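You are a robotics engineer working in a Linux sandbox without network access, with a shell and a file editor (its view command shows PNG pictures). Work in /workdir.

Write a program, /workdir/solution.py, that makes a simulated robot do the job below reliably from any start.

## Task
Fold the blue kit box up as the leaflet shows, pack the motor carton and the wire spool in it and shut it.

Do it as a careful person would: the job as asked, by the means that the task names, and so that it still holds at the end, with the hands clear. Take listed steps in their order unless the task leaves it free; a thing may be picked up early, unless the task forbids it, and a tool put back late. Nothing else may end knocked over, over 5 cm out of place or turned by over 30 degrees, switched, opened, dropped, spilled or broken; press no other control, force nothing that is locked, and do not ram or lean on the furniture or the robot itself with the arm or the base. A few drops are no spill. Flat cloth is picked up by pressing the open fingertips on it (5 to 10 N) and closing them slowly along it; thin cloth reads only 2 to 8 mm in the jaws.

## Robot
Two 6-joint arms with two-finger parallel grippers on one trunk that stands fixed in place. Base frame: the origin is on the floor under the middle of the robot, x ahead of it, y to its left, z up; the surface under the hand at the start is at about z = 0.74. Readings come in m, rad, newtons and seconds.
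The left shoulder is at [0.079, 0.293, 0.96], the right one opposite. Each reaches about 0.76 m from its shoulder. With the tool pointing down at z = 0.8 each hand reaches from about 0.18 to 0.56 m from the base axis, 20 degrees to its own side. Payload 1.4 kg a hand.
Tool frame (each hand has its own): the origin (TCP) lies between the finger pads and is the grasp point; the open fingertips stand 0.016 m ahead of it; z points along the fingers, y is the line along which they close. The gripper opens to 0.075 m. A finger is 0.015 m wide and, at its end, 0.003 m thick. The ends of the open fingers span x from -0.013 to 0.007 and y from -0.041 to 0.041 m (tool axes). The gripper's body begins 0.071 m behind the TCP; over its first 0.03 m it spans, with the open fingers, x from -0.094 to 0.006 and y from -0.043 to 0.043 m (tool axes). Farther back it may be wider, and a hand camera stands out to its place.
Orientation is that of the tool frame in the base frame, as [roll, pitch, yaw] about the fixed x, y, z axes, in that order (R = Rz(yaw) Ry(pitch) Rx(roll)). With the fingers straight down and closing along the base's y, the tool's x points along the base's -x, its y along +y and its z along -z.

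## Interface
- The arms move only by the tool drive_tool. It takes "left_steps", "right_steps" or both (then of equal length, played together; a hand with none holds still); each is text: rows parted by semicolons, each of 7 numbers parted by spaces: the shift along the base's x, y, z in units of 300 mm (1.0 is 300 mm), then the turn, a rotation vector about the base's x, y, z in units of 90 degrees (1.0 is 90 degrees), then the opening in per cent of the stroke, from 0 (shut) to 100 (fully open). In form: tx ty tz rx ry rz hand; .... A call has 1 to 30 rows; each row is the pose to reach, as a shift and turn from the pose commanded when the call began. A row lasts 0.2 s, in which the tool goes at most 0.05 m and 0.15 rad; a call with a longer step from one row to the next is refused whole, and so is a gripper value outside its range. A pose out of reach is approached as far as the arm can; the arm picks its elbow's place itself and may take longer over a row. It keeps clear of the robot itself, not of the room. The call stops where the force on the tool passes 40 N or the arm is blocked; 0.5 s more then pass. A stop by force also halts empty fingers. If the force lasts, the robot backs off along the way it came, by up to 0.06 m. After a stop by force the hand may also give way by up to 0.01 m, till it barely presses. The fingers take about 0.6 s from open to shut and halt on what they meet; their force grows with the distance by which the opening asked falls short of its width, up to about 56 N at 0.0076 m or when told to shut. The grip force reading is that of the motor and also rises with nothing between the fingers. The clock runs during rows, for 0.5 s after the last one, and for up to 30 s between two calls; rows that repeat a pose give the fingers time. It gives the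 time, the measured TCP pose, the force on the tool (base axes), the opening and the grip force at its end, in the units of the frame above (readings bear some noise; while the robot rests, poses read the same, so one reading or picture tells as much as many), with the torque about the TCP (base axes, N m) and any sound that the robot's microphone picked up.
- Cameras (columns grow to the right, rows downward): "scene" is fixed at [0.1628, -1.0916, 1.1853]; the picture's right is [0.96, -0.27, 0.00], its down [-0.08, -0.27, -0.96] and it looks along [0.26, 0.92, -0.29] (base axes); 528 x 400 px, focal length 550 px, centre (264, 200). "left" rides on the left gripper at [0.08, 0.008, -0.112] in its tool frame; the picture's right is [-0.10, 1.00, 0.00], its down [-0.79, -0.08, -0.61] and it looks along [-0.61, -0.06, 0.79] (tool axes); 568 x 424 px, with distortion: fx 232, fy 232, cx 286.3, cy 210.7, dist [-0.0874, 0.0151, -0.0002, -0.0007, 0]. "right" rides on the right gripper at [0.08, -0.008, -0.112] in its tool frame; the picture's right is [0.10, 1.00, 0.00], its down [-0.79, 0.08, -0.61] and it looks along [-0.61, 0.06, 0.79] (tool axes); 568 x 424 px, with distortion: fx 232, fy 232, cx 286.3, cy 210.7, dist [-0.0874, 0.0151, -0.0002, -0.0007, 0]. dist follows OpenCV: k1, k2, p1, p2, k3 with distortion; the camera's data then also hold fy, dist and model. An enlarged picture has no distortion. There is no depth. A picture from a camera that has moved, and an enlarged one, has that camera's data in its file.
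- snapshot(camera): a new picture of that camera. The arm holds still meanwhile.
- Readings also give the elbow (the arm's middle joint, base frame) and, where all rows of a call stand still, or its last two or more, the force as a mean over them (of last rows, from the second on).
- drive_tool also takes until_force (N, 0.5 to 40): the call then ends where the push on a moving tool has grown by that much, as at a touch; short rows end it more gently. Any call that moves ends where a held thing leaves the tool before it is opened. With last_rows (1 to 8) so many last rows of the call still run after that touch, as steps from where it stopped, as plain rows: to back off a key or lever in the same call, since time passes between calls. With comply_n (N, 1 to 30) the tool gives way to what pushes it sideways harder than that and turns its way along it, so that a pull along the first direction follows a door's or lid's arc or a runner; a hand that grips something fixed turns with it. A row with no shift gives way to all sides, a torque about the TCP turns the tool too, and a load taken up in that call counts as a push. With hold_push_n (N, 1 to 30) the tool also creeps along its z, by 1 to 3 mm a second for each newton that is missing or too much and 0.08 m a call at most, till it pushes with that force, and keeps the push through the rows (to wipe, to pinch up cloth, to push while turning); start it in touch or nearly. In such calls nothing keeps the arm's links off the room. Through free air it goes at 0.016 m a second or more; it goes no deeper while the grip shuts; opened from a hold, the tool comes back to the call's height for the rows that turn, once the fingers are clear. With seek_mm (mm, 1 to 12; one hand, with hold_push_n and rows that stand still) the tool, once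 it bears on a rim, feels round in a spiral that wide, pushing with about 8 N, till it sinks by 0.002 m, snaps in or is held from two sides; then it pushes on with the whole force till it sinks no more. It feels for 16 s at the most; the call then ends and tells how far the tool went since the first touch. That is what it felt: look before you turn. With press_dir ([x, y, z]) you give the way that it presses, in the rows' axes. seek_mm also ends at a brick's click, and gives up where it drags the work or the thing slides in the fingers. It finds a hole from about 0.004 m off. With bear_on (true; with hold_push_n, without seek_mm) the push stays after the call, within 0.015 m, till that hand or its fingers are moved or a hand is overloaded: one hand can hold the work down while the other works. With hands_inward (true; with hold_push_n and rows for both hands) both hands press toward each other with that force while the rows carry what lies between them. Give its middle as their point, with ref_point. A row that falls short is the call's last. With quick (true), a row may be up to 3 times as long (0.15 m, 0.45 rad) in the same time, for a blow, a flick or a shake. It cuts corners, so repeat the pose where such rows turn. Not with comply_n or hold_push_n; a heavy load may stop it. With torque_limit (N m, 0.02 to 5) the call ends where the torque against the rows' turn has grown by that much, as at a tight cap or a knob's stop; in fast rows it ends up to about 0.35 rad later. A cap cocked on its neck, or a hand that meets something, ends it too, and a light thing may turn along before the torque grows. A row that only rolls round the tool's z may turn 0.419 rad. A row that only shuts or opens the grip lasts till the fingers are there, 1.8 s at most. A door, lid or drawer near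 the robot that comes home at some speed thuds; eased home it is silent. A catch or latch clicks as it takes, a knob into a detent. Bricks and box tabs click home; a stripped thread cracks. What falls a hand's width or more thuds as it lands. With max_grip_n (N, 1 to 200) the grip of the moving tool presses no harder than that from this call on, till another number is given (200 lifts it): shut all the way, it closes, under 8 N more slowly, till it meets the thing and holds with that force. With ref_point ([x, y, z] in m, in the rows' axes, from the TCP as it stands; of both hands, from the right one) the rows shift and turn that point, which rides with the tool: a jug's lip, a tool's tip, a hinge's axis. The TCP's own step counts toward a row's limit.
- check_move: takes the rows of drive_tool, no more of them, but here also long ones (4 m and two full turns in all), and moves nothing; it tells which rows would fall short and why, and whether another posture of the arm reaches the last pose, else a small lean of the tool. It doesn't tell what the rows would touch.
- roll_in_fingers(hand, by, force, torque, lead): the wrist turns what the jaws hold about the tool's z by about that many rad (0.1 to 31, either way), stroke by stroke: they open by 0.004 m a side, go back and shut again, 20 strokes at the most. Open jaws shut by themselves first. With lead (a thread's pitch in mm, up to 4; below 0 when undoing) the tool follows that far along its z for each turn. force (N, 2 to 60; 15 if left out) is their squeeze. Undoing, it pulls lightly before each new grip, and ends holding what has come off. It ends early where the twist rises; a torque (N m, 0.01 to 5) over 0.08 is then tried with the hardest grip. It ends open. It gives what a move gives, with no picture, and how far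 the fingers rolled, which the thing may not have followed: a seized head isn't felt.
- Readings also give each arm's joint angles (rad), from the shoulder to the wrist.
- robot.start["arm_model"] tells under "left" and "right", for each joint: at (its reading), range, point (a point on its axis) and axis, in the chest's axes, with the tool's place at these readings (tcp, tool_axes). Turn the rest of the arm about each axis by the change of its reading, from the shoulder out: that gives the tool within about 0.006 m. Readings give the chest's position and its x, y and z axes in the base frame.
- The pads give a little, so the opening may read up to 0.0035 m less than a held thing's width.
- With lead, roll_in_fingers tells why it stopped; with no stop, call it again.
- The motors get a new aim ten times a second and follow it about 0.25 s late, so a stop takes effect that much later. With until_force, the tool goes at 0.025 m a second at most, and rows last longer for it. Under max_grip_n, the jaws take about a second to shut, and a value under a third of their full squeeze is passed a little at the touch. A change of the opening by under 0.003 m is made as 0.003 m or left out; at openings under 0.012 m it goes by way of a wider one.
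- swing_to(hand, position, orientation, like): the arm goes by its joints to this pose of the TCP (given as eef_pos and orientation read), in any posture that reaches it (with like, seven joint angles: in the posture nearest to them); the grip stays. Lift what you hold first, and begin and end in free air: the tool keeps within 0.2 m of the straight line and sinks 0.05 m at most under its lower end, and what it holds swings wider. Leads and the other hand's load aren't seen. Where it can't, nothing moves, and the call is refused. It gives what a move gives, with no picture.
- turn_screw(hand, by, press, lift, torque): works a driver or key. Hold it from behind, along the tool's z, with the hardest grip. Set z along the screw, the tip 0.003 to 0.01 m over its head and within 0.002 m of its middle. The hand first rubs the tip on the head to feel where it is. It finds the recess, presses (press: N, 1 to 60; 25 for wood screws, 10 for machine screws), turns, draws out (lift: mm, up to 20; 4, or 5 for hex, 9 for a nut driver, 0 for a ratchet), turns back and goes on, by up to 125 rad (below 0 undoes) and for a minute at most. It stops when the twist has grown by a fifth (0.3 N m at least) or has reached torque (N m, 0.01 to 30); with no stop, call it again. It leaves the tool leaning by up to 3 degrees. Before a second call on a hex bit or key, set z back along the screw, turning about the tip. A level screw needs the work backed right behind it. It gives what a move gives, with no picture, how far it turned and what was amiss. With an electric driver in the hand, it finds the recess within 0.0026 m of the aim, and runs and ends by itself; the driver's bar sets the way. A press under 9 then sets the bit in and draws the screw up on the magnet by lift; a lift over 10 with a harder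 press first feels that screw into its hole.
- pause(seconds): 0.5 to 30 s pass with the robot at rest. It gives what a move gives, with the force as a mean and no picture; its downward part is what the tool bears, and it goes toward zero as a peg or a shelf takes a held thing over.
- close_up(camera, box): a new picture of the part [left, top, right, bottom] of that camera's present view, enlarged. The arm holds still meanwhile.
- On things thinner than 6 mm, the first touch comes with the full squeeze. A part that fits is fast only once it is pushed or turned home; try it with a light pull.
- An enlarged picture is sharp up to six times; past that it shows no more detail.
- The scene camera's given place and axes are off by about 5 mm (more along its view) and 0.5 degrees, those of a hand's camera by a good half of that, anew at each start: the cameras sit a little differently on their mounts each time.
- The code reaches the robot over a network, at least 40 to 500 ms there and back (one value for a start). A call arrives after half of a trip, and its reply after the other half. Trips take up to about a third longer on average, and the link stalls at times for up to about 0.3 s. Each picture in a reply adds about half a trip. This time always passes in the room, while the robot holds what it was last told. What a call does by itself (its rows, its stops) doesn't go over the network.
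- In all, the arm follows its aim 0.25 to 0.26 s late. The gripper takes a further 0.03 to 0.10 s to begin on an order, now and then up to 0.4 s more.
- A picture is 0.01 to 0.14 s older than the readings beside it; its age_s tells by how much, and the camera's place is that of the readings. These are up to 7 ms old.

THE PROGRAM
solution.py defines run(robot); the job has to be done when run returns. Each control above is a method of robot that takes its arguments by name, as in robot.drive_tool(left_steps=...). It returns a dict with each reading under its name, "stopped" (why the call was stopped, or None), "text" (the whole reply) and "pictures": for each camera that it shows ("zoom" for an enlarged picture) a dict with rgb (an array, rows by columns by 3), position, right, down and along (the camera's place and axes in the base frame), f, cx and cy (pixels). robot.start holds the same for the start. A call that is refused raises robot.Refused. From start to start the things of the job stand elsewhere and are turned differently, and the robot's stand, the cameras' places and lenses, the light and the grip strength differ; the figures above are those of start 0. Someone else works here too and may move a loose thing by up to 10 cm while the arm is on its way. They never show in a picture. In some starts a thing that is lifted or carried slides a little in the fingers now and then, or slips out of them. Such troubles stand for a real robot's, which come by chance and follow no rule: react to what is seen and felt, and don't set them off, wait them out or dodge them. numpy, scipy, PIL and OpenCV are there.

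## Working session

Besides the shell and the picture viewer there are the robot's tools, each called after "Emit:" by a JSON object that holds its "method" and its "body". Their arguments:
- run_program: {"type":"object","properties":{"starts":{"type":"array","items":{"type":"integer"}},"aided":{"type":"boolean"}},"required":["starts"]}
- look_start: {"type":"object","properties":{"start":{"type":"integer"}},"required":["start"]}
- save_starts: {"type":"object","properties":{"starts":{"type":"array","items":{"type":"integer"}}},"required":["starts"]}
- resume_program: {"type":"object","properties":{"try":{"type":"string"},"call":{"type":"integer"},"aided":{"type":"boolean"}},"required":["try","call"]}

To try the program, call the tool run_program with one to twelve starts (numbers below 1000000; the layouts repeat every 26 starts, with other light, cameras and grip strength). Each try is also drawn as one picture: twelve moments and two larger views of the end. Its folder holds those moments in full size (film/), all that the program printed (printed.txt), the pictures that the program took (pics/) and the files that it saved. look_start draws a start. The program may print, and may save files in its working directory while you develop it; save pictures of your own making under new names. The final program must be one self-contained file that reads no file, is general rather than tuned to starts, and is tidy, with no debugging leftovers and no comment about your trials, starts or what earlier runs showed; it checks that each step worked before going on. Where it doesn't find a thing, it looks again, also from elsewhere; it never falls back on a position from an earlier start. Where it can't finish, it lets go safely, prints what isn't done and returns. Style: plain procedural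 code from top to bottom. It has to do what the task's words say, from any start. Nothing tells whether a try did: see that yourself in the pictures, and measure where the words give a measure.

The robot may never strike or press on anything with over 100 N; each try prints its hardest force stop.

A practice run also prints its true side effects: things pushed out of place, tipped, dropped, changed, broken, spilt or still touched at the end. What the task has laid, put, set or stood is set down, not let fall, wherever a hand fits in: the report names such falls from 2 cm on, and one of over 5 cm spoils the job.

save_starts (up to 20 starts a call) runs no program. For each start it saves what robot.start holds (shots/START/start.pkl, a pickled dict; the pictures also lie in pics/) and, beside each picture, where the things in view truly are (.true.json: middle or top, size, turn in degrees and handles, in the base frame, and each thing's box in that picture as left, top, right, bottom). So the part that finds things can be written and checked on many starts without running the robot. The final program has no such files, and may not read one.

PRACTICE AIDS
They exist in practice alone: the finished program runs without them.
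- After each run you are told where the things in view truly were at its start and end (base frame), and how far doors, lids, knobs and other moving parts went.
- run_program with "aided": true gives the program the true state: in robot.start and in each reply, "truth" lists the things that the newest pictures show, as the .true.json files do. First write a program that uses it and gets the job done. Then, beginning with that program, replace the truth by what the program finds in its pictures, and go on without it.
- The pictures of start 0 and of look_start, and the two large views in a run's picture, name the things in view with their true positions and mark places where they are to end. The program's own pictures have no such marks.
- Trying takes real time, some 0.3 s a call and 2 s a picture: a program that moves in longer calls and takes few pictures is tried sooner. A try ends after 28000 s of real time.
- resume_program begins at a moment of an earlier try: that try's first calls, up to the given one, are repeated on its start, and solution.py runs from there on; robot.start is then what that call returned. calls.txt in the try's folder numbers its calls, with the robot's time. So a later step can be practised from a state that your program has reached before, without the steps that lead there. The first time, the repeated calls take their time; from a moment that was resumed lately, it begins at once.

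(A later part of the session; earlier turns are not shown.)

```bash
cd /workdir; cat src/c_see.py
```

```text
# ---------------------------------------------------------------- seeing

BLUENESS = np.float32([-0.25, -0.75, 1])
CARD_COLOUR = np.float32([0.46, 0.68, 1])


def project(picture, points):
    """Pixels of points given in the camera's axes."""
    x, y = (points[..., i] / np.maximum(points[..., 2], 1) for i in range(2))
    k1, k2, p1, p2 = picture["dist"][:4]
    square = np.minimum(x * x + y * y, 4)
    radial = 1 + k1 * square + k2 * square * square
    x, y = (x * radial + 2 * p1 * x * y + p2 * (square + 2 * x * x),
            y * radial + 2 * p2 * x * y + p1 * (square + 2 * y * y))
    return np.stack([picture["cx"] + picture["f"] * x, picture["cy"] + picture["f"] * y], -1) - 0.5


def rays(picture, pixels):
    flat = (np.asarray(pixels, float) + 0.5 - [picture["cx"], picture["cy"]]) / picture["f"]
    flat = cv2.undistortPointsIter(flat.reshape(-1, 1, 2), np.eye(3), np.array(picture["dist"], float),
                                   None, None, (cv2.TERM_CRITERIA_COUNT, 12, 0))
    return np.insert(flat.reshape(-1, 2), 2, 1, 1)


def sample(image, pixels, outside=0):
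    pixels = pixels.astype("f4")
    return cv2.remap(image, pixels[..., 0], pixels[..., 1], cv2.INTER_LINEAR, borderValue=outside)


def hand_hulls(gap):
    """Convex pieces of a gripper in tool axes, each given by sections of (z, least x, most x, least y, most y)."""
    pieces = [[(z, -95, 9, -45, 45) for z in (-58, -85)], [(z, -75, -14, -30, 30) for z in (-80, -200)]]
    for side in (1, -1):
        inner = side * gap / 2
        finger = [(z, x, 7, inner, inner + side * thick) for z, x, thick in
                  ((17, -8, 3), (-10, -34, 7), (-45, -70, 24), (-66, -95, 25))]
        pieces += [finger[i:i + 2] for i in range(3)]
    return [np.array([(x, y, z) for z, *span in piece for x in span[:2] for y in span[2:]]) for piece in pieces]


def camera_pose(hand, picture, errors):
    """The true axes and place of the camera that took a picture, in base axes."""
    arm = S.arm[hand]
    axes, place = camera_frame(picture)
    tool = axes @ arm.camera_axes.T
    shift, rotation = pose_error(hand, joints(hand), errors)
    mounted = rotation @ tool @ from_rotvec(errors[9:12])
    return (mounted @ arm.camera_axes,
            place - tool @ arm.camera + shift + rotation @ tool @ errors[6:9] + mounted @ arm.camera)


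def take_picture(hand):
    """A picture with its measures of blue and the mask of what the two grippers hide."""
    picture = dict(S.robot.snapshot(camera=HAND[hand])["pictures"][HAND[hand]])
    rgb = picture["rgb"].astype("f4")
    card = rgb[rgb @ BLUENESS > 0.15 * rgb[..., 2] + 5]
    arm = S.arm[hand]
    if len(card) > arm.most_card:
        # The picture that shows the most of the card tells the camera's colour cast.
        colour = np.median(card, 0)
        arm.most_card, arm.balance = len(card), CARD_COLOUR * colour[2] / colour
    blue = rgb @ (arm.balance * BLUENESS)
    picture["blue"] = cv2.GaussianBlur(blue, (0, 0), 0.6)
    picture["share"] = cv2.GaussianBlur(blue, (0, 0), 0.8) / (cv2.GaussianBlur(rgb[..., 2], (0, 0), 0.8) + 12)
    picture["hidden"] = hidden = np.zeros(blue.shape, "f4")
    axes, place = camera_pose(hand, picture, S.state[ERRORS[hand]])
    for other in HAND:
        tip, tool, gap = to_base(fingertip(other))
        for hull in hand_hulls(gap):
            points = (hull[:, None] + (hull - hull[:, None]) * np.linspace(0, 1, 5)[:, None, None, None]).reshape(-1, 3)
            points = ((points - TIP) @ tool.T + tip - place) @ axes
            points = points[(points[:, 2] > 10) & (length(points[:, :2]) < 2 * points[:, 2])]
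            if len(points) > 2:
                outline = cv2.convexHull(np.round(project(picture, points)).astype(np.int32))
                cv2.fillPoly(hidden, [outline], 1)
                cv2.polylines(hidden, [outline], True, 1, 8)
    return picture


def box_in_camera(hand, picture, state):
    axes, place = camera_pose(hand, picture, state[ERRORS[hand]])
    rotation, origin = box_frame(state[-3:])
    return axes.T @ rotation, axes.T @ (origin - place)


def cast(angles, origin, directions):
    """The panel that each ray meets first, and whether it meets one of its printed faces."""
    nearest, number = np.full(len(directions), np.inf), np.full(len(directions), -1)
    on_face = np.zeros(len(directions), bool)
    for i, (panel, (rotation, shift)) in enumerate(zip(PANELS.values(), fold(angles).values())):
        start, way = rotation.T @ (origin - shift), directions @ rotation
        normals = np.vstack([Z, -Z, np.insert(panel.normals, 2, 0, 1)])
        slope = way @ normals.T + 1e-12
        depth = (np.r_[CARD / 2, CARD / 2, panel.offsets] - normals @ start) / slope
        entries = np.where(slope < 0, depth, -np.inf)
        entry = entries.max(1)
        hit = (entry > 0) & (entry < np.minimum(nearest, np.where(slope > 0, depth, np.inf).min(1)))
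        face = entries.argmax(1) < 2
        for slot in [] if panel.parent else SLOTS:
            spot = (start + way * entry[:, None])[:, :2]
            face &= ~((spot > slot.min(0)) & (spot < slot.max(0))).all(1)
        nearest[hit], number[hit], on_face[hit] = entry[hit], i, face[hit]
    return number, on_face


def visible_rims(picture, rotation, shift, angles, chosen=slice(None)):
    """Rim points where blue should meet something else: their place, pixel, outward direction and panel."""
    samples = RIM_SAMPLES[chosen]
    numbers, faces = samples[:, 0].astype(int), samples[:, 1:2]
    points, axes = folded_points(angles, numbers, np.c_[samples[:, 2:4], faces * CARD / 2])
    eye, seen = -rotation.T @ shift, points @ rotation.T + shift
    pixels = project(picture, seen)
    facing = ((eye - points) * axes[:, :, 2] * faces).sum(1) > 0.12 * length(seen)
    keep = (facing & (length(seen[:, :2]) < 1.9 * seen[:, 2]) & (pixels > 3).all(1)
            & (pixels < np.array(picture["blue"].shape[::-1]) - 4).all(1))
    points, pixels, numbers, faces = points[keep], pixels[keep], numbers[keep], faces[keep]
    if not keep.any():
        return points, pixels, pixels, numbers
    rims = np.einsum("nij,nj->ni", axes[keep, :, :2], samples[keep, 4:])
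    along = project(picture, (points + rims) @ rotation.T + shift) - pixels
    outward = along[:, ::-1] * [-1, 1] * faces / (length(along)[:, None] + 1e-9)
    probes = np.vstack([pixels + distance * outward for distance in (-1.2, 0.6, 1.6)])
    met, on_face = (part.reshape(3, -1) for part in cast(angles, eye, rays(picture, probes) @ rotation))
    keep = (met[0] == numbers) & on_face[0] & ~on_face[1:].any(0) & (sample(picture["hidden"], pixels[None])[0] == 0)
    return points[keep], pixels[keep], outward[keep], numbers[keep]


def find_rims(picture, pixels, outward, reach):
    """How far outward from each pixel the blue really ends, and whether such an edge was found."""
    steps = np.arange(-reach - 2, reach + 2.1, 0.5)
    lines = pixels[:, None] + steps[:, None] * outward[:, None]
    blue, share = sample(picture["blue"], lines), sample(picture["share"], lines)
    hidden = sample(picture["hidden"], lines, 1)
    drop, inside = blue[:, 2:-6] - blue[:, 6:-2], share[:, :-8]
    good = (inside > 0.18) & (np.minimum(share[:, 8:], share[:, 6:-2]) < 0.6 * inside) & (drop > 4)
    good &= (hidden[:, 8:] + hidden[:, :-8] == 0) & (drop >= np.roll(drop, 1, 1)) & (drop > np.roll(drop, -1, 1))
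    score = good * np.minimum(drop / np.maximum(blue[:, :-8], 8), 0.7) / (1 + (steps[4:-4] / reach) ** 2)
    row, best = np.arange(len(pixels)), score[:, 1:-1].argmax(1) + 1
    before, peak, after = (drop[row, best + i] for i in (-1, 0, 1))
    offset = 0.25 * (after - before) / np.maximum(2 * peak - before - after, 1e-3)
    return steps[4:-4][best] + np.clip(offset, -0.5, 0.5), score[row, best] > 0.1


def hangs_on(name):
    """Which of the panels move with this one."""
    return np.array([name in panel.chain for panel in PANELS.values()])


def fit_box(picture, rotation, shift, angles, spread, free, reaches):
    """Fit the box's pose in the camera, and the angles of the `free` panels, to the rims in a picture.

    `spread` is the covariance of the pose beforehand; `free` gives the spread of each angle.
    """
    angles, change = dict(angles), np.zeros(6 + len(free))
    prior = np.diag(np.r_[np.zeros(6), 1 / np.radians(list(free.values())) ** 2])
    prior[:6, :6] = np.linalg.inv(spread)
    for reach in reaches:
        points, pixels, outward, numbers = visible_rims(picture, rotation, shift, angles)
        if len(points) < 20:
            return SimpleNamespace(count=0, quality=0, change=change[:6])
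        offsets, found = find_rims(picture, pixels, outward, reach)
        slope = np.stack([((project(picture, (points + axis) @ rotation.T + shift) - pixels) * outward).sum(1)
                          for axis in (U, V, Z)], 1)
        columns, places = [slope, np.cross(points, slope)], fold(angles)
        for name in free:
            panel, (axes, origin) = PANELS[name], places[name]
            motion = np.cross(axes @ panel.axis, points - axes @ panel.point - origin)
            columns.append((hangs_on(name)[numbers] * (motion * slope).sum(1))[:, None])
        jacobian, step = np.hstack(columns), np.zeros(len(change))
        for i in range(6):
            misfit = (offsets - jacobian @ step) / max(0.7, 0.5 * reach * 0.7 ** i)
            weights = found / ((1 + misfit ** 2) * max(1, reach / 3)) ** 2
            information = jacobian.T @ (jacobian * weights[:, None]) + prior
            step = np.linalg.solve(information, jacobian.T @ (weights * offsets) - prior @ change)
        rotation, shift, change = rotation @ from_rotvec(step[3:6]), shift + rotation @ step[:3], change + step
        angles.update({name: angles[name] + np.degrees(bend) for name, bend in zip(free, step[6:])})
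    matched = found & (np.abs(offsets - jacobian @ step) < 1.2)
    return SimpleNamespace(rotation=rotation, shift=shift, angles=angles, change=change[:6], count=matched.sum(),
                           quality=matched.mean(), matched=matched, numbers=numbers,
                           spread=np.linalg.inv(information)[:6, :6])


def scan_angle(picture, fit, name):
    """The angle at which a panel, with all that hangs on it, best matches the rims and the blue of the picture."""
    chosen = hangs_on(name)[RIM_SAMPLES[:, 0].astype(int)]
    grid = 6 * np.argwhere(picture["hidden"][::6, ::6] == 0)
    blue, ways = picture["share"][tuple(grid.T)] > 0.2, rays(picture, grid[:, ::-1]) @ fit.rotation
    tried, scores = np.arange(-12, 100, 3.0), []
    for angle in tried:
        angles = {**fit.angles, name: angle}
        _, pixels, outward, _ = visible_rims(picture, fit.rotation, fit.shift, angles, chosen)
        found = find_rims(picture, pixels, outward, 3)[1] if len(pixels) else np.zeros(0)
        wrong = np.sum(blue != (cast(angles, -fit.rotation.T @ fit.shift, ways)[0] >= 0))
        scores.append(np.sum(found - 0.4) - 0.7 * wrong - 0.03 * abs(angle - S.angles[name]))
    return tried[np.argmax(scores)]


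def search_box(hand, picture, distance, angle):
    """The place within this distance and angle of the expected one at which the box covers the most blue."""
    points = folded_points(S.angles, FACE_SAMPLES[:, 0], np.insert(FACE_SAMPLES[:, 1:], 2, 0, 1))[0]
    axes, eye = camera_pose(hand, picture, S.state[ERRORS[hand]])
    blue = np.where(picture["hidden"] > 0, 0.4, picture["share"] > 0.2).astype("f4")
    best = S.state[-3:]
    for step, part in ((16, 3), (4, 1)):
        grid = np.mgrid[-distance:distance + 1:step, -distance:distance + 1:step, :1].reshape(3, -1).T
        candidates = []
        for heading in best[2] + np.arange(-angle, angle + 0.1, step / 2.5):
            rotation, origin = box_frame([*best[:2], heading])
            seen = ((points[::part] @ rotation.T + origin - eye) @ axes + (grid @ axes)[:, None]).astype("f4")
            scores = sample(blue, project(picture, seen), 0.4).mean(1)
            candidates.append((scores.max(), *(origin + grid[scores.argmax()])[:2], heading))
        best, distance, angle = np.array(max(candidates)[1:]), 20, 8
    return best


def match_box(hand, picture, place, moved, tipped, unknown):
    """Fit the box to a picture, starting from a place; gives the fit and the filter's state after it."""
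    state, covariance = np.r_[S.state[:-3], place], S.covariance.copy()
    covariance[-3:, -3:] += np.diag([moved, moved, moved / 2.5]) ** 2
    rotation, shift = box_in_camera(hand, picture, state)
    jacobian = np.zeros((6, len(state)))
    for i in np.r_[ERRORS[hand], 44:47]:
        moved_rotation, moved_shift = box_in_camera(hand, picture, state + 1e-4 * (np.arange(47) == i))
        jacobian[:, i] = np.r_[rotation.T @ (moved_shift - shift), to_rotvec(rotation.T @ moved_rotation)] / 1e-4
    noise = np.array([0.6, 0.6, 0.45, 0.0025, 0.0025, 0.0025]) + tipped * np.array([0, 0, 1.5, 0.017, 0.017, 0])
    spread = jacobian @ covariance @ jacobian.T + np.diag(noise ** 2)
    free = {name: 8 if abs(angle) > 3 else 2 for name, angle in S.angles.items() if name not in S.locked}
    fit = fit_box(picture, rotation, shift, S.angles, spread, free, (24, 16, 10, 6, 4, 3, 2))
    for name in unknown:
        if fit.count:
            fit.angles.update({other: S.angles[other] for other, panel in PANELS.items() if name in panel.chain})
            fit.angles[name], change = scan_angle(picture, fit, name), fit.change
            fit = fit_box(picture, fit.rotation, fit.shift, fit.angles, spread, free, (9, 6, 4, 3, 2))
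            fit.change = fit.change + change
    gain = covariance @ jacobian.T @ np.linalg.inv(spread)
    fit.trusted = fit.count > 60 and fit.quality > 0.5 and fit.change @ np.linalg.solve(spread, fit.change) < 40
    for name in unknown if fit.trusted else ():
        matched = fit.matched[hangs_on(name)[fit.numbers]]
        fit.trusted &= matched.sum() >= max(7, 0.45 * len(matched))
    if fit.trusted:
        fit.state, fit.covariance = state + gain @ fit.change, covariance - gain @ (spread - fit.spread) @ gain.T
    return fit


def look(hand, *unknown, moved=10, tipped=0.3, distance=130, angle=45):
    """Find the box in this hand's picture; that also refines the arm's errors and the panels' angles.

    The box may have moved by about `moved`, and tipped by `tipped`; the `unknown` panels may be at any angle.
    """
    picture = take_picture(hand)
    fit = match_box(hand, picture, S.state[-3:], moved, tipped, unknown)
    if not fit.trusted or fit.quality < 0.7:
        other = match_box(hand, picture, search_box(hand, picture, distance, angle), 25, tipped, unknown)
        if other.trusted and (not fit.trusted or other.count > 1.15 * fit.count):
            fit = other
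    if fit.trusted:
        S.state, S.covariance, S.angles = fit.state, fit.covariance, fit.angles
    return fit.trusted


def item_pattern(name, heading):
    """An item's colour measure seen from above, at 2 mm a pixel: a green disc, or a yellow label with a dark stripe."""
    x, y = np.mgrid[-48:49:2, -48:49:2]
    if name == "spool":
        return np.clip((25.5 - np.hypot(x, y)) / 3, 0, 1).astype("f4")
    along, across = x * cos(heading) + y * sin(heading), y * cos(heading) - x * sin(heading)
    inside = np.clip((1 - np.maximum(np.abs(along) - 35, np.abs(across) - 22.5)) / 2, 0, 1)
    return (inside * np.clip((across + 9) / 2, -1, 1)).astype("f4")


def find_item(hand, name, near, distance, floor=0):
    """Look for an item within a distance of a point; gives its x, y and heading in base axes, or None."""
    picture, item = take_picture(hand), ITEMS[name]
    red, green, blue = cv2.GaussianBlur(picture["rgb"].astype("f4"), (0, 0), 0.7).transpose(2, 0, 1)
    if name == "spool":
        colour = np.clip((green - np.maximum(red, blue)) / (green + 15), 0, 0.4) ** 1.5
    else:
        colour = (green - blue) / (red + 15)
    span = np.arange(-distance - 48, distance + 49, 2)
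    grid = np.stack(np.meshgrid(near[0] + span, near[1] + span, TABLE + floor + item.seen_at, indexing="ij"), -1)
    axes, eye = camera_pose(hand, picture, S.state[ERRORS[hand]])
    points = (grid[:, :, 0] - eye) @ axes
    pixels = project(picture, points)
    unseen = (sample(picture["hidden"], pixels, 1) > 0) | (length(points[..., :2]) > 1.8 * points[..., 2])
    plan = sample(colour, pixels)
    plain = unseen | (sample(picture["share"], pixels) > 0.2)
    plan[plain] = np.median(plan[~plain]) if (~plain).any() else 0
    # An item is whole in view, and stands out in its colour from all that lies around it.
    smooth = cv2.GaussianBlur(plan, (0, 0), 4)
    ring = cv2.circle(np.zeros((71, 71), "u1"), (35, 35), item.ring // 2, 1)
    alone = cv2.dilate(smooth, np.ones((9, 9), "u1")) - cv2.dilate(smooth, ring)
    covered = [cv2.filter2D(unseen.astype("f4"), -1, part / part.sum()) for part in (np.ones((29, 29)), ring)]
    likely = ((alone > item.contrast) & (covered[0] < 0.05) & (covered[1] < 0.25))[24:-24, 24:-24]
    matches = []
    for heading in range(0, 1 if name == "spool" else 360, 4):
        score = cv2.matchTemplate(plan, item_pattern(name, heading), cv2.TM_CCOEFF_NORMED) * likely
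        i, j = np.unravel_index(score.argmax(), score.shape)
        matches.append((score[i, j], *grid[i + 24, j + 24, 0, :2], heading, alone[i + 24, j + 24]))
    S.match = max(matches)
    return np.array(max(matches)[1:4]) if max(matches)[0] > item.likeness else None
```

```bash
cd /workdir; cat src/d_moves.py
```

```text
# ---------------------------------------------------------------- handling

SHOULDERS = {LEFT: np.array([60, 300]), RIGHT: np.array([60, -300])}
WALL_GRIP = np.array([-73.4, 10, 15]), upright(-90), 0


def outward(hand, point):
    """The heading and the distance of a point, in base axes, from this hand's shoulder."""
    x, y = point[:2] - SHOULDERS[hand]
    return np.degrees(np.arctan2(y, x)), np.hypot(x, y)


def over_table(hand, point, height, wedge=None, gap=0, lean=0):
    """A pose over a point in base axes, leaning as far as the reach demands; `wedge` may be turned half round."""
    heading, distance = outward(hand, np.array(point))
    wedge = heading if wedge is None else heading + wrap(2 * (wedge - heading)) / 2
    axes = upright(wedge, max(lean, (distance - 410) * 0.17), heading)
    return to_box((np.array([*point[:2], TABLE + height]), axes, gap))


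def viewpoint(aim, wedge, lean, towards, distance=280):
    """The pose from which the camera sees a point just clear of the fingers; all is given in base axes."""
    axes = upright(wedge, lean, towards)
    return to_box((aim + axes @ ([-80, 0, 128] - distance * np.array([-0.45, 0, 0.89])), axes, 0))


def is_seen(hand, *unknown, aim=(0, 0, 0), **options):
    """Look at the box from above, and from other places if that fails."""
    rotation, origin = box_frame()
    for wedge, lean, distance in ((0, 20, 280), (-45, 25, 300), (30, 20, 340)):
        travel(hand, viewpoint(origin + rotation @ aim + 50 * hand * V, wedge * hand, lean, -60 * hand, distance))
        if look(hand, *unknown, **options):
            return True
    return False


def inspect(hand, *unknown, **options):
    """Find the box; a panel that shows from nowhere keeps the angle that it should have."""
    if not (is_seen(hand, *unknown, **options) or unknown and is_seen(hand, **options)):
        raise Unfinished("the box is not to be seen")


def hold_down(hand, point, axes=None, force=12):
    """Keep the box in place with one hand, and find it with the other; False if it has been moved meanwhile."""
    press(hand, point, box_frame()[0].T @ upright(0, 22, -72 * hand) if axes is None else axes, force)
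    inspect(-hand)
    return length(fingertip(hand)[0] - point) < 18


def withdraw(hand):
    rise(hand)
    park(hand)


def holds_card(hand):
    return 1 < jaw_gap(hand) < 6


def scoop(hand, name, along, toward, width):
    """Slide the lower finger under a panel whose edge stands a little off the table, and pinch it."""
    def pinch(radius, gap):
        return on_panel(name, 32, along, radius, toward, 25, gap, others={"front": 0, "top": 0})

    def low(radius, height):
        away = PANELS[name].away
        return shifted(pinch(0, 45), 23.7 * (Z * cos(32) - away * sin(32)) + radius * away + (height - 1.5) * Z)

    travel(hand, low(width + 35, 60))
    move(hand, low(width + 22, 20))
    move(hand, low(width + 16, 0), step=5)
    move(hand, low(width + 16, 5.5))
    settle(hand, low(17, 5), 3, (1, 1, 0), step=6)
    relax(hand)
    normal = Z * cos(32) - PANELS[name].away * sin(32)
    move(hand, *(shifted(pinch(14, gap), gap / 2 * normal) for gap in (34, 22, 10, 0)), dwell=0.6)
    return holds_card(hand)


def grasp(hand, pose, gap=40, distance=70, force=200):
    """Come along the fingers with open jaws, and shut them at a pose."""
    pose = shifted(pose, gap=gap)
    travel(hand, backed(pose, distance))
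    settle(hand, pose, 3)
    set_jaws(hand, 0, 1, max_grip_n=force)


def let_go(hand, gap=24, distance=70):
    """Take the load off the fingers, open them and back away."""
    relax(hand)
    pose = shifted(fingertip(hand), gap=S.arm[hand].command[2])
    move(hand, pose)
    set_jaws(hand, gap, 0.4, max_grip_n=200)
    move(hand, backed(shifted(pose, gap=gap), distance))


def steps(first, last, step=7.5):
    return np.linspace(first, last, int(abs(last - first) / step) + 2)[1:]


def overfold(hand, name, pose_at, first, last, rest, sink=0, parting_push=None):
    """Swing a pinched panel too far, wait until its crease has set, and let it go where it should rest."""
    move(hand, *(shifted(pose_at(angle), -sink * Z) for angle in steps(first, last)), dwell=4)
    move(hand, *(pose_at(angle) for angle in steps(last, rest)))
    if parting_push is not None:
        relax(hand)
        push(hand, shifted(fingertip(hand), gap=0), parting_push)
    let_go(hand)
    S.angles[name] = rest


def carried(pose, place, share=1):
    """A pose that is fixed to the box, when that has gone a share of the way to a place in base axes."""
    return to_box(to_base(pose, S.state[-3:] + share * (np.array(place) - S.state[-3:])))


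def pitched(pose, angle):
    """A pose that is fixed to the box, when that is tipped forward over its front edge."""
    return shifted(swung(pose, turn(V, -angle), -77 * U), -angle / 6 * Z)


def is_at(place, distance, angle):
    return length(S.state[-3:-1] - place[:2]) < distance and abs(S.state[-1] - place[2]) < angle


def note_slide(distance):
    S.state[-3:-1] += distance * box_frame()[0][:2, 0]


def drag_blank(place):
    """Drag the flat blank with a fingertip on each of its sides."""
    spots = {hand: (np.array([-55, 108 * hand, CARD]), np.eye(3), 0) for hand in HAND}
    axes = {hand: over_table(hand, to_base(spots[hand])[0], 0, lean=10)[1] for hand in HAND}
    for hand in HAND:
        press(hand, spots[hand][0], axes[hand], 7)
    way = place - S.state[-3:]
    count = int(max(length(way[:2]) / 10, abs(way[2]) / 5)) + 1
    for share in np.minimum(1, np.arange(1, count + 3) / count):
        there = S.state[-3:] + way * [min(1, 1.5 * share), min(1, 1.5 * share), share]
        poses = {hand: [(carried(spots[hand], there)[0], axes[hand], 0)] for hand in HAND}
        for hand, arm in S.arm.items():
            ahead = poses[hand][0][0] - fingertip(hand)[0]
            arm.push = box_frame()[0] @ np.r_[4.5 * ahead[:2] / max(10, length(ahead[:2])), -7]
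        move_together(poses, step=8)
    for hand in HAND:
        relax(hand)
    move_together({hand: [shifted(fingertip(hand), height * Z, 0) for height in (2, 70)] for hand in HAND})
    S.state[-3:] = place


def carry_by_side(place, pitch=0):
    """Take the box to a place by its raised right side, and tip it forward on the way."""
    def pose_at(angle, part):
        return pitched(on_panel("right side", angle, -10, 16, U, 12), part * pitch)

    angle = S.angles["right side"]
    grasp(RIGHT, pose_at(angle, 0))
    if holds_card(RIGHT):
        relax(RIGHT)
        way = ((0.37, 0), (0.67, 0.1), (0.74, 0.3), (0.74, 0.5), (0.74, 0.7), (0.81, 0.85), (1, 1))
        poses = [carried(pose_at(angle + share * (95 - angle), part), place, share) for part, share in way]
        move(RIGHT, *poses)
        correct(RIGHT, poses[-1], (1, 1, 0))
        S.state[-3:] = place
        move(RIGHT, pose_at(95, 1), dwell=2)
        move(RIGHT, *(pose_at(95, part) for part in (0.55, 0.25, 0)))
    let_go(RIGHT, 40)


def holds_wall():
    return 7 < jaw_gap(RIGHT) < 13


def take_box(place):
    """Grip the locked front wall, slide the box to a place and hold it there; a hard grip would lever the tabs out."""
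    grasp(RIGHT, WALL_GRIP, distance=85, force=20)
    if not holds_wall():
        return False
    relax(RIGHT)
    move(RIGHT, shifted(WALL_GRIP, 2 * Z))
    settle(RIGHT, shifted(carried(WALL_GRIP, place), 2 * Z), 4, (1, 1, 0), step=20)
    S.state[-3:] = place
    move(RIGHT, shifted(WALL_GRIP, -14 * Z))
    return holds_wall()


def station(hand, place, *unknown, distance=22, angle=8):
    """Find the box with this hand's camera, and bring it to a place if it is not there."""
    for _ in range(6):
        inspect(hand, *unknown)
        if is_at(place, distance, angle):
            return
        for other in HAND:
            park(other)
        if "front" in S.locked:
            take_box(place)
            let_go(RIGHT, 40, 85)
        elif S.angles["right side"] > 40:
            carry_by_side(place)
        else:
            drag_blank(place)
        park(-hand)
    raise Unfinished("the box does not come within reach")


def locate(name):
    """Find an item, first where it was seen last and then all over its side of the table."""
    hand = ITEMS[name].hand
    spots = [(x, y * hand) for x, y in ((430, 260), (430, 130), (430, 390), (530, 230), (330, 260), (480, 0))]
    for spot in [S.items[name][:2]] + spots if name in S.items else spots:
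        travel(hand, backed(over_table(hand, spot, 0, gap=STROKE), 150))
        place = find_item(hand, name, spot, 170)
        if place is not None:
            S.items[name] = place
            return
    raise Unfinished(f"the {name} is not to be seen")


def holds_item(name):
    return abs(jaw_gap(ITEMS[name].hand) - ITEMS[name].width) < 7


def pick(name):
    """Take an item from the table, after a last look from right above it."""
    hand = ITEMS[name].hand
    locate(name)
    for _ in range(4):
        expected = S.items[name]
        wedge = expected[2] if name == "carton" else None
        travel(hand, backed(over_table(hand, expected, 5, wedge, STROKE), 125))
        place = find_item(hand, name, expected, 120)
        if place is None:
            locate(name)
            continue
        S.items[name] = place
        if length(place[:2] - expected[:2]) < 15:
            pose = over_table(hand, place, 5, place[2] if name == "carton" else None, STROKE)
            settle(hand, backed(pose, 40), 3)
            move(hand, pose, step=15)
            if fingertip(hand)[0][2] < 15:
                set_jaws(hand, 0, 1, max_grip_n=20)
                if holds_item(name):
                    return True
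            let_go(hand, STROKE)
    return False


def put(name, *way):
    """Carry the held item along a way and set it down at the last pose; False if it slipped out."""
    hand = ITEMS[name].hand
    relax(hand)
    for pose in [shifted(fingertip(hand), 14 * Z, 0), *way[:-1]]:
        settle(hand, pose, 4, step=22)
        if not holds_item(name):
            break
    else:
        move(hand, way[-1], step=10)
    held = holds_item(name)
    S.items[name] = to_base(fingertip(hand))[0]
    let_go(hand, min(STROKE, ITEMS[name].width + 20), 90)
    return held
```

```bash
cd /workdir; cat src/e_steps.py
```

```text
# ---------------------------------------------------------------- the steps

# Places of the box, as x, y and heading, at which the arms can reach what each step needs.
LENGTHWISE = 400, 0, 0
CROSSWISE = 412, -20, 88
LID_TO_LEFT_ARM = 430, -55, 103
LID_AWAY = 420, -60, 55


def find_blank():
    for hand in HAND:
        park(hand)
    found = 0
    for hand in HAND:
        for x, y, wedge in ((440, 50, 0), (440, -30, -50), (480, 120, 20), (400, -100, 0)):
            travel(hand, viewpoint(np.array([x, y * hand, TABLE]), wedge * hand, 20, -45 * hand, 340))
            if look(hand, moved=3 if found else 60, tipped=0, distance=190, angle=70):
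                found += 1
                if found % 2 == 0:
                    break
        park(hand)
    return found >= 3


def set_aside(name):
    """Move an item out of the way of the blank, close over the table."""
    hand, spot = ITEMS[name].hand, ITEMS[name].aside
    locate(name)
    if length(S.items[name][:2] - spot) > 45 and pick(name):
        put(name, over_table(hand, spot, 19), over_table(hand, spot, 3))
        locate(name)
    park(hand)
    return length(S.items[name][:2] - spot) <= 45


def lay_straight():
    station(RIGHT, LENGTHWISE)
    return True


def calibrate():
    """Look at the blank in many postures, which tells how each arm departs from its readings."""
    views = ((0, 15, -45), (55, 25, -20), (10, 45, -90), (-60, 45, -130), (-140, 30, -45), (-100, 20, -90),
             (-90, 40, 10), (-20, 35, 40))
    found = {}
    for hand in (RIGHT, LEFT):
        found[hand] = 0
        for wedge, lean, towards in views:
            travel(hand, viewpoint(box_frame()[1] + 20 * U, wedge * hand, lean, towards * hand))
            found[hand] += look(hand, moved=0.1, tipped=0)
        park(hand)
    return min(found.values()) >= 5


def lever_blank():
    """With the left side held down, catch the right edge on a finger pad and flick it up, so that it stays raised."""
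    def finger(v, z):
        axes = upright(0, 10, 90)
        return np.array([-20, v, z]) + 38.7 * axes[:, 1], axes, STROKE

    travel(RIGHT, finger(-155, 45))
    move(RIGHT, finger(-145, -6), step=8)
    move(RIGHT, finger(-110, -4), step=4)
    arc = [finger(86.5 - 216.5 * cos(a) + 20 * cos(a / 2), 4 + 216.5 * sin(a) - 20 * sin(a / 2))
           for a in (10, 21, 33, 42)]
    move(RIGHT, *arc, *arc[-1:] * 5, *arc[-2::-1], finger(-150, 45), step=145, quick=True)
    move(RIGHT, finger(-150, 90))
    inspect(RIGHT, tipped=4)


def side_pose(side, angle):
    return on_panel(HAND[side] + " side", angle, 5, 16, U, 25)


def take_side(side):
    name = HAND[side] + " side"
    if S.angles[name] < 40:
        return 32 * scoop(side, name, 5, U, 43)
    grasp(side, side_pose(side, S.angles[name]))
    return S.angles[name] * holds_card(side)


def fold_right_side():
    """Fold the right side up; lifting the blank by it first also starts the left side's crease."""
    station(LEFT, LENGTHWISE, "left side", "right side", distance=13, angle=5)
    if not hold_down(LEFT, (-10, 109, CARD), force=14):
        return False
    if S.angles["right side"] < 10:
        lever_blank()
    if not take_side(RIGHT):
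        return False

    def lifted(tilt, angle):
        return shifted(side_pose(RIGHT, angle), 173 * np.array([0, 1 - cos(tilt), sin(tilt)]))

    move(RIGHT, *(lifted(*pair) for pair in ((10, 40), (20, 50), (30, 60), (38, 72))), dwell=2)
    withdraw(LEFT)
    move(RIGHT, *(lifted(*pair) for pair in ((24, 70), (12, 75), (0, 80))))
    overfold(RIGHT, "right side", lambda angle: side_pose(RIGHT, angle), 80, 112, 64, 7)
    S.angles["left side"] = 11
    park(RIGHT)
    inspect(LEFT, "right side", "left side")
    return S.angles["right side"] > 50 and S.angles["left side"] > 5


def fold_left_side():
    park(LEFT)
    station(RIGHT, LENGTHWISE, "left side")
    if not hold_down(RIGHT, (10, -40, CARD)):
        return False
    angle = take_side(LEFT)
    if not angle:
        return False
    overfold(LEFT, "left side", lambda angle: side_pose(LEFT, angle), angle, 105, 60, 4)
    park(LEFT)
    rise(RIGHT)
    inspect(RIGHT, "left side")
    return S.angles["left side"] > 48


def square_side(side):
    """Push a side far over with a fingertip from outside, so that it springs back to upright."""
    def finger(angle, radius=35):
        clear = 1.5 + 3 * sin(angle)
        v, z = 86.5 + radius * cos(angle) + clear * sin(angle), 1.5 + radius * sin(angle) - clear * cos(angle)
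        return np.array([0, side * v, z]), upright(0, 12, -90 * side), 0

    name, inward = HAND[side] + " side", np.array([0, -side * sin(145), cos(145)])
    park(side)
    station(-side, LENGTHWISE, name)
    if not hold_down(-side, (10, -40 * side, CARD)):
        return False
    travel(side, shifted(finger(90), (0, 42 * side, 50)))
    move(side, shifted(finger(90), (0, 38 * side, -3)))
    move(side, *(finger(angle) for angle in steps(80, 125, 15)), step=12)
    push(side, finger(135), 5 * inward)
    push(side, finger(143), 16.5 * inward, dwell=4)
    relax(side)
    move(side, finger(130, 38), finger(110, 42), finger(95, 52), finger(80, 90), step=12)
    park(side)
    rise(-side)
    S.angles.update({name: 85, HAND[side] + " front ear": -9, HAND[side] + " back ear": -9})
    inspect(-side)
    return S.angles[name] > 79


def roll_flap(hand, name, along, radius, toward, first, last, flip=False, slant=90, **options):
    """Pinch an ear or a wing with the fingers along its crease, and fold it by rolling the wrist."""
    def pose_at(angle):
        return on_panel(name, angle, along, radius, toward, slant, flip=flip)

    first = max(first, S.angles[name])
    grasp(hand, (pose_at(S.angles[name])[0], pose_at(first)[1], 0), 40 + (first - S.angles[name]) / 2.5, 75)
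    if not holds_card(hand):
        return False
    overfold(hand, name, pose_at, first, last, 0.58 * last, **options)
    return True


def fold_front_ear(side):
    name = HAND[side] + " front ear"
    station(-side, LENGTHWISE, name)
    if not hold_down(-side, (70, -45 * side, CARD)):
        return False
    if not roll_flap(side, name, 106 * side, 35, -side * V, 36, 160, slant=100):
        return False
    inspect(side, name)
    withdraw(-side)
    return S.angles[name] > 80


def turn_crosswise():
    """Turn the box by its right side; tipping it forward meanwhile starts the front wall's crease."""
    park(LEFT)
    inspect(RIGHT, "front")
    carry_by_side(CROSSWISE, 27)
    S.angles["front"] = 10
    inspect(RIGHT, "front", moved=20)
    return S.angles["front"] > 6


def crease_front_wall():
    """Raise the front wall by the inner wall's edge, then fold the inner wall over."""
    def pose_at(front, inner):
        return on_panel("inner", inner - 8, 10, 14, -V, 28, others={"front": front, "top": 8})

    station(LEFT, CROSSWISE, "front")
    if not hold_down(LEFT, (55, 0, CARD), upright(-80, 45, -165)):
        return False
    if S.angles["front"] + S.angles["inner"] < 40:
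        scoop(RIGHT, "inner", 10, -V, 44.5)
    else:
        grasp(RIGHT, pose_at(S.angles["front"], S.angles["top"] + S.angles["inner"]))
    if not holds_card(RIGHT):
        return False
    relax(RIGHT)
    move(RIGHT, *(shifted(pose_at(angle, 12), angle / 7 * U) for angle in (30, 50, 70, 90, 98)), dwell=3)
    move(RIGHT, pose_at(80, 10), pose_at(58, 10), shifted(pose_at(40, 45), -5 * Z),
         shifted(pose_at(22, 80), (-4, 0, -10)))
    withdraw(LEFT)
    move(RIGHT, *(shifted(pose_at(front, inner), -14 * Z) for front, inner in ((10, 115), (4, 145))), dwell=3)
    move(RIGHT, pose_at(22, 105), pose_at(35, 72))
    let_go(RIGHT)
    S.angles.update(front=35, top=2, inner=65)
    inspect(RIGHT, "front", "inner")
    return S.angles["front"] > 28 and S.angles["top"] + S.angles["inner"] > 50


def straddle(u, z, lean, gap):
    """The open right hand astride the front wall, given by the tip of the finger that stays outside."""
    axes = upright(-90, lean, 0)
    return np.array([u, -39, z]) + gap / 2 * axes[:, 1], axes, gap


def touch_ridge():
    """Feel for the narrow ridge of the rolled wall with the left fingertip; gives the pose that rests on it."""
    for u in (-71, -76, -66):
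        ridge = np.array([u, 70, 50]), upright(160, 28, -115), 0
        relax(LEFT)
        move(LEFT, shifted(fingertip(LEFT), max(0, 62 - fingertip(LEFT)[0][2]) * Z, 0))
        settle(LEFT, shifted(ridge, 6 * Z), 1.5)
        push(LEFT, ridge, -4 * Z)
        if length(fingertip(LEFT)[0] - ridge[0]) < 5:
            return ridge
    return None


def press_tabs_home():
    """Bear on the ridge while the right jaws open and shut on the wall, which sweeps the tabs over their slots."""
    beside = np.array([10, 120, 120]), upright(-150, 35, -125), 0
    above = np.array([-58, 90, 85]), upright(160, 28, -115), 0
    move(LEFT, beside)
    look(LEFT, tipped=1)
    travel(LEFT, above)
    ridge, grip = touch_ridge(), shifted(fingertip(RIGHT), gap=0)
    if ridge and push(LEFT, ridge, -14 * Z):
        for force in (23, 24, 26, 27):
            push(RIGHT, shifted(grip, gap=13), -Z, dwell=0.6)
            if S.clicks or not push(LEFT, ridge, -force * Z, dwell=1.4) or fingertip(LEFT)[0][2] < 30:
                break
            set_jaws(RIGHT, 0, 1.6, max_grip_n=7)
            if S.clicks or not push(RIGHT, grip, -9 * Z, dwell=1) or S.clicks:
                break
        push(RIGHT, grip, -2 * Z, dwell=1, max_grip_n=7)
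    relax(LEFT)
    move(LEFT, shifted(fingertip(LEFT), gap=0), shifted(above, (-10, -15, -20)), above, step=20)
    travel(LEFT, beside)


def lock_front_wall():
    """Curl the wall over the ears between the open jaws, then press its top down until the tabs click home."""
    lift = [straddle(u, z, 46, 43) for u, z in ((-160, 90), (-155, 31), (-110, 31), (-92, 29))]
    curl = [straddle(-78, *row) for row in ((27, 46, 43), (24, 42, 43), (19, 37, 42), (15, 32, 39), (14, 27, 34),
                                            (14, 22, 29), (14, 17, 24), (14, 7, 17), (14, 0, 12))]
    station(LEFT, CROSSWISE)
    if not hold_down(LEFT, (55, 0, CARD), upright(-80, 45, -165)):
        return False
    travel(RIGHT, lift[0])
    settle(RIGHT, lift[1], 3)
    move(RIGHT, *lift[2:], step=15)
    for pose in curl:
        push(RIGHT, pose, (4, 0, -3))
        if correct(RIGHT, pose, (0, 0.5, 1), 0.7) > 3:
            move(RIGHT, pose)
    set_jaws(RIGHT, 0, 1)
    together = holds_wall()
    relax(RIGHT)
    push(RIGHT, shifted(fingertip(RIGHT), gap=0), -3 * Z)
    note_slide(fingertip(RIGHT)[0][0] - WALL_GRIP[0][0])
    rolled = {"front": 90, "top": 57, "inner": 121, "left side": 90, "right side": 90,
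              "left front ear": 90, "right front ear": 90}
    unrolled = {**S.angles, "front": 55, "top": 30 if together else 2, "inner": 70}
    S.angles, S.locked = {**S.angles, **rolled}, {"base", *rolled}
    rise(LEFT)
    for _ in range(3):
        if together and not S.clicks:
            press_tabs_home()
    if not S.clicks:
        relax(RIGHT)
        move(RIGHT, *curl[::-1], *lift[::-1], step=8, max_grip_n=200)
        S.angles, S.locked = unrolled, {"base"}
        return False
    park(LEFT)
    let_go(RIGHT, 40, 85)
    S.angles.update(top=84, inner=95)
    return True


def fold_back_ear(side):
    """Fold a back ear in, and then push its side outward, where the lid's wing will pass it.

    The finger that holds the box by its front wall also seats that wall's tabs fully.
    """
    name = HAND[side] + " back ear"
    park(LEFT)
    station(RIGHT, CROSSWISE, name)
    if not hold_down(RIGHT, (-62, 10, 44), upright(-90, 50, 0), 22):
        return False
    if not roll_flap(LEFT, name, 106.5 * side, 36 if side == LEFT else 41, -side * V, 20 * (side == LEFT), 162,
                     flip=side == RIGHT, parting_push=4 * side * V):
        return False
    inspect(LEFT, name)
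    rise(RIGHT, 100)
    return S.angles[name] > 78


def behind_lid(angle, radius):
    """The left fingertip on the outside of the lid, where that and the back wall stand in one plane."""
    point = np.array([76.5 + radius * cos(angle) + 7 * sin(angle), 10, 1.5 + radius * sin(angle) - 7 * cos(angle)])
    return point, upright(-90, 90 - min(angle + 27, 60), 180), 0


def reach_under_lid():
    pose = behind_lid(9, 172)
    travel(LEFT, shifted(pose, (95, 0, 130)))
    move(LEFT, shifted(pose, (80, 0, 12)), shifted(pose, (50, 0, 3)), pose)


def hold_box():
    """Have the right hand hold the box where the left one reaches the lid."""
    if holds_wall():
        return True
    park(LEFT)
    inspect(RIGHT)
    return take_box(LID_TO_LEFT_ARM)


def raise_back_wall():
    """Tip the box forward, so that a finger gets under the lid, and push lid and back wall upright."""
    if not hold_box():
        return False
    inspect(LEFT, "back", aim=(80, 0, 40))
    move(RIGHT, pitched(WALL_GRIP, 16))
    reach_under_lid()
    move(RIGHT, shifted(WALL_GRIP, -14 * Z))
    arc = ((25, 180), (45, 190), (70, 190), (85, 170), (92, 140), (98, 120), (106, 110))
    move(LEFT, *(behind_lid(*pair) for pair in arc), step=20, dwell=4)
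    move(LEFT, *(behind_lid(*pair) for pair in ((90, 150), (70, 200), (60, 260))))
    S.angles.update(back=42, lid=7)
    inspect(LEFT, "back", aim=(100, 0, 90))
    return S.angles["back"] > 28


def fold_wing(side):
    name = HAND[side] + " wing"
    if not holds_wall() and hold_box():
        inspect(LEFT, "back", name, aim=(100, 0, 90))
    if not holds_wall() or not roll_flap(LEFT, name, 228, 28, -U, 15 * (side == LEFT), 166):
        return False
    inspect(LEFT, name, aim=(100, 0, 90))
    return S.angles[name] > 80


def fold_lid_flap():
    """Bring the lid down by its flap, fold that over against the table, and raise the lid again."""
    def pose_at(back, flap, lid=0):
        return on_panel("flap", flap, 25, 16, -V, 15, others={"back": back, "lid": lid})

    if not holds_wall() and hold_box():
        inspect(LEFT, "back", "flap", aim=(100, 0, 90))
    back, flap = S.angles["back"], S.angles["flap"]
    grasp(LEFT, pose_at(back, flap, S.angles["lid"]))
    if not holds_card(LEFT):
        return False
    relax(LEFT)
    move(LEFT, *(pose_at(back * (1 - share), flap + share * (80 - flap)) for share in (0.25, 0.5, 0.75, 1)))
    move(LEFT, *(shifted(pose_at(0, angle), -5 * Z) for angle in steps(80, 122)), dwell=4)
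    move(LEFT, pose_at(0, 105), pose_at(5, 85), pose_at(20, 76), pose_at(48, 70), dwell=3)
    move(LEFT, pose_at(26, 72))
    let_go(LEFT)
    S.angles.update(back=20, lid=6, flap=69)
    inspect(LEFT, "back", "flap", aim=(100, 0, 60))
    return S.angles["flap"] > 55


def release_box():
    park(LEFT)
    if holds_wall():
        let_go(RIGHT, 40, 85)
    station(RIGHT, LID_AWAY, distance=18, angle=6)
    return True


def pack(name):
    """Carry an item close over the table, lift it over the wall and set it down in the box."""
    def over(point, height):
        return over_table(hand, box_frame()[1] + box_frame()[0] @ point, height, S.state[-1] - 90)

    hand = ITEMS[name].hand
    spot, outside = ((10, 35, 0), (0, 150, 0)) if hand == LEFT else ((-5, -38, 0), (-135, -38, 0))
    park(-hand)
    station(hand, LID_AWAY, distance=30, angle=10)
    if not pick(name):
        return False
    here = fingertip(hand)[0] * [1, 1, 0]
    way = [over(here, 80)] if length(here) < 160 else [over(outside, 19), over(outside, 80)]
    put(name, *way, over(spot, 80), over(spot, 5))
    inspect(hand)
    travel(hand, shifted(backed(over(spot, 0), 150), gap=STROKE))
    place = find_item(hand, name, to_base(over(spot, 0))[0], 24, CARD)
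    park(hand)
    return place is not None


def on_lid(angle, clear=1.5):
    """The open left hand with one fingertip on the lid; once that is low, the other one stops the back wall."""
    point = np.array([76.5 - 65 * sin(angle) + clear * cos(angle), 10, 45 + 65 * cos(angle) + clear * sin(angle)])
    lean = np.degrees(np.arccos((78 - point[0]) / STROKE)) if angle > 60 and clear < 2 else 30
    return point + STROKE / 2 * np.array([cos(lean), 0, -sin(lean)]), upright(-90, lean, 180), STROKE


def on_corner(angle, flap):
    """The open right hand with one fingertip on the lid and the other one on the lid's flap."""
    places = fold({**S.angles, "back": 87, "lid": angle + 3, "flap": flap})
    upper, lower = (places[name][0] @ [u, 10, -CARD / 2] + places[name][1] for name, u in (("lid", 239), ("flap", 287)))
    return (upper + lower) / 2, upright(-90, (2 * angle + flap) / 2 - 90, 0), length(upper - lower)


def lid_angle():
    """How far the lid is down, going by the left fingertip on it."""
    middle, axes, gap = fingertip(LEFT)
    u, _, z = min(middle + gap / 2 * axes[:, 1], middle - gap / 2 * axes[:, 1], key=lambda point: point[0])
    return np.degrees(np.arctan2(76.5 - u, z - 46))


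def tuck_flap():
    """Bend the flap inward between the right jaws, and lower the lid until the flap is behind the front wall."""
    settle(RIGHT, backed(on_corner(64, 70), 20), 3)
    move(RIGHT, on_corner(64, 70), on_corner(66, 90), step=8)
    for angle in (68, 72, 76, 80):
        settle(RIGHT, on_corner(angle, 112), 2.5, step=6)
    settle(LEFT, on_lid(80), 2, (1, 0, 1), step=6)
    tucked = lid_angle() > 77
    relax(RIGHT)
    move(RIGHT, backed(fingertip(RIGHT), 15), backed(fingertip(RIGHT), 80), step=10)
    return tucked


def shut_lid():
    """Push the lid over with the left hand, while the right one stops the box and then tucks the flap in."""
    park(LEFT)
    station(RIGHT, LID_TO_LEFT_ARM, "back", distance=18, angle=6)
    stop = np.array([-85, 10, 6]), upright(-90, 25, 0), 0
    travel(RIGHT, shifted(stop, (-15, 0, 80)))
    move(RIGHT, shifted(stop, (-8, 0, 8)))
    settle(RIGHT, stop)
    if fingertip(RIGHT)[0][2] > 13:
        return False
    behind = [behind_lid(*pair) for pair in ((30, 172), (50, 172), (70, 170), (85, 150), (92, 130))]
    over = [shifted(on_lid(angle, 5), -angle / 6 * U) for angle in (10, 25, 40, 55, 65)]
    reach_under_lid()
    move(LEFT, *behind, step=20)
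    move(LEFT, *over, step=15)
    note_slide(fingertip(RIGHT)[0][0] + 81)
    wings_in = lid_angle() > 54
    if wings_in:
        settle(LEFT, on_lid(64), 2, (1, 0, 1), 30, step=8)
        note_slide(fingertip(RIGHT)[0][0] + 81)
    relax(RIGHT)
    move(RIGHT, shifted(stop, (-15, 0, 14)), (np.array([-120, 10, 115]), upright(-90, 45, 0), 0))
    tucked = wings_in and tuck_flap()
    if tucked:
        push(LEFT, on_lid(88), (-1, 0, -3), step=4)
        relax(LEFT)
        push(LEFT, on_lid(92), (-2, 0, -8), dwell=5)
    sprung = {"back": 48, "lid": 0.55 * lid_angle(), "flap": 70}
    relax(LEFT)
    move(LEFT, *(on_lid(angle, 8) for angle in steps(lid_angle(), 10, 15)), behind[-1], behind[-3], behind_lid(60, 260))
    park(LEFT)
    S.angles.update(back=87, lid=94, flap=85)
    shut = tucked and is_seen(RIGHT, "lid", aim=(30, -85, 45)) and S.angles["back"] > 78 and S.angles["back"] + S.angles["lid"] > 175
    if not shut:
        S.angles.update(sprung)
        inspect(RIGHT, "back", "lid")
    park(RIGHT)
    return shut


STEPS = [
    ("find the blank", find_blank),
    ("move the carton out of the way", lambda: set_aside("carton")),
    ("move the spool out of the way", lambda: set_aside("spool")),
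    ("lay the blank straight", lay_straight),
    ("calibrate the hands", calibrate),
    ("fold the right side up", fold_right_side),
    ("fold the left side up", fold_left_side),
    ("square the right side", lambda: square_side(RIGHT)),
    ("square the left side", lambda: square_side(LEFT)),
    ("fold the left front ear in", lambda: fold_front_ear(LEFT)),
    ("fold the right front ear in", lambda: fold_front_ear(RIGHT)),
    ("turn the box", turn_crosswise),
    ("fold the front wall up", crease_front_wall),
    ("roll the front wall over and lock it", lock_front_wall),
    ("fold the left back ear in", lambda: fold_back_ear(LEFT)),
    ("fold the right back ear in", lambda: fold_back_ear(RIGHT)),
    ("fold the back wall up", raise_back_wall),
    ("fold the left wing", lambda: fold_wing(LEFT)),
    ("fold the right wing", lambda: fold_wing(RIGHT)),
    ("fold the lid's flap", fold_lid_flap),
    ("turn the box for packing", release_box),
    ("pack the carton", lambda: pack("carton")),
    ("pack the spool", lambda: pack("spool")),
    ("shut the lid", shut_lid),
]


def clear_hands():
    """Let go of whatever is held, and take both hands off the work."""
    for hand in HAND:
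        if jaw_gap(hand) > 1 and S.arm[hand].command[2] == 0:
            let_go(hand, min(STROKE, jaw_gap(hand) + 25))
        withdraw(hand)


def attempt(step):
    for _ in range(3):
        if step():
            return True
        clear_hands()
    return False


def run(robot):
    begin(robot)
    for number, (_, step) in enumerate(STEPS):
        try:
            done = attempt(step)
        except (Unfinished, robot.Refused) as reason:
            print(f"Stopped: {reason}")
            clear_hands()
            done = False
        if not done:
            print("Not done: " + "; ".join(text for text, _ in STEPS[number:]))
            return
    print("The box is folded, packed and shut.")
```

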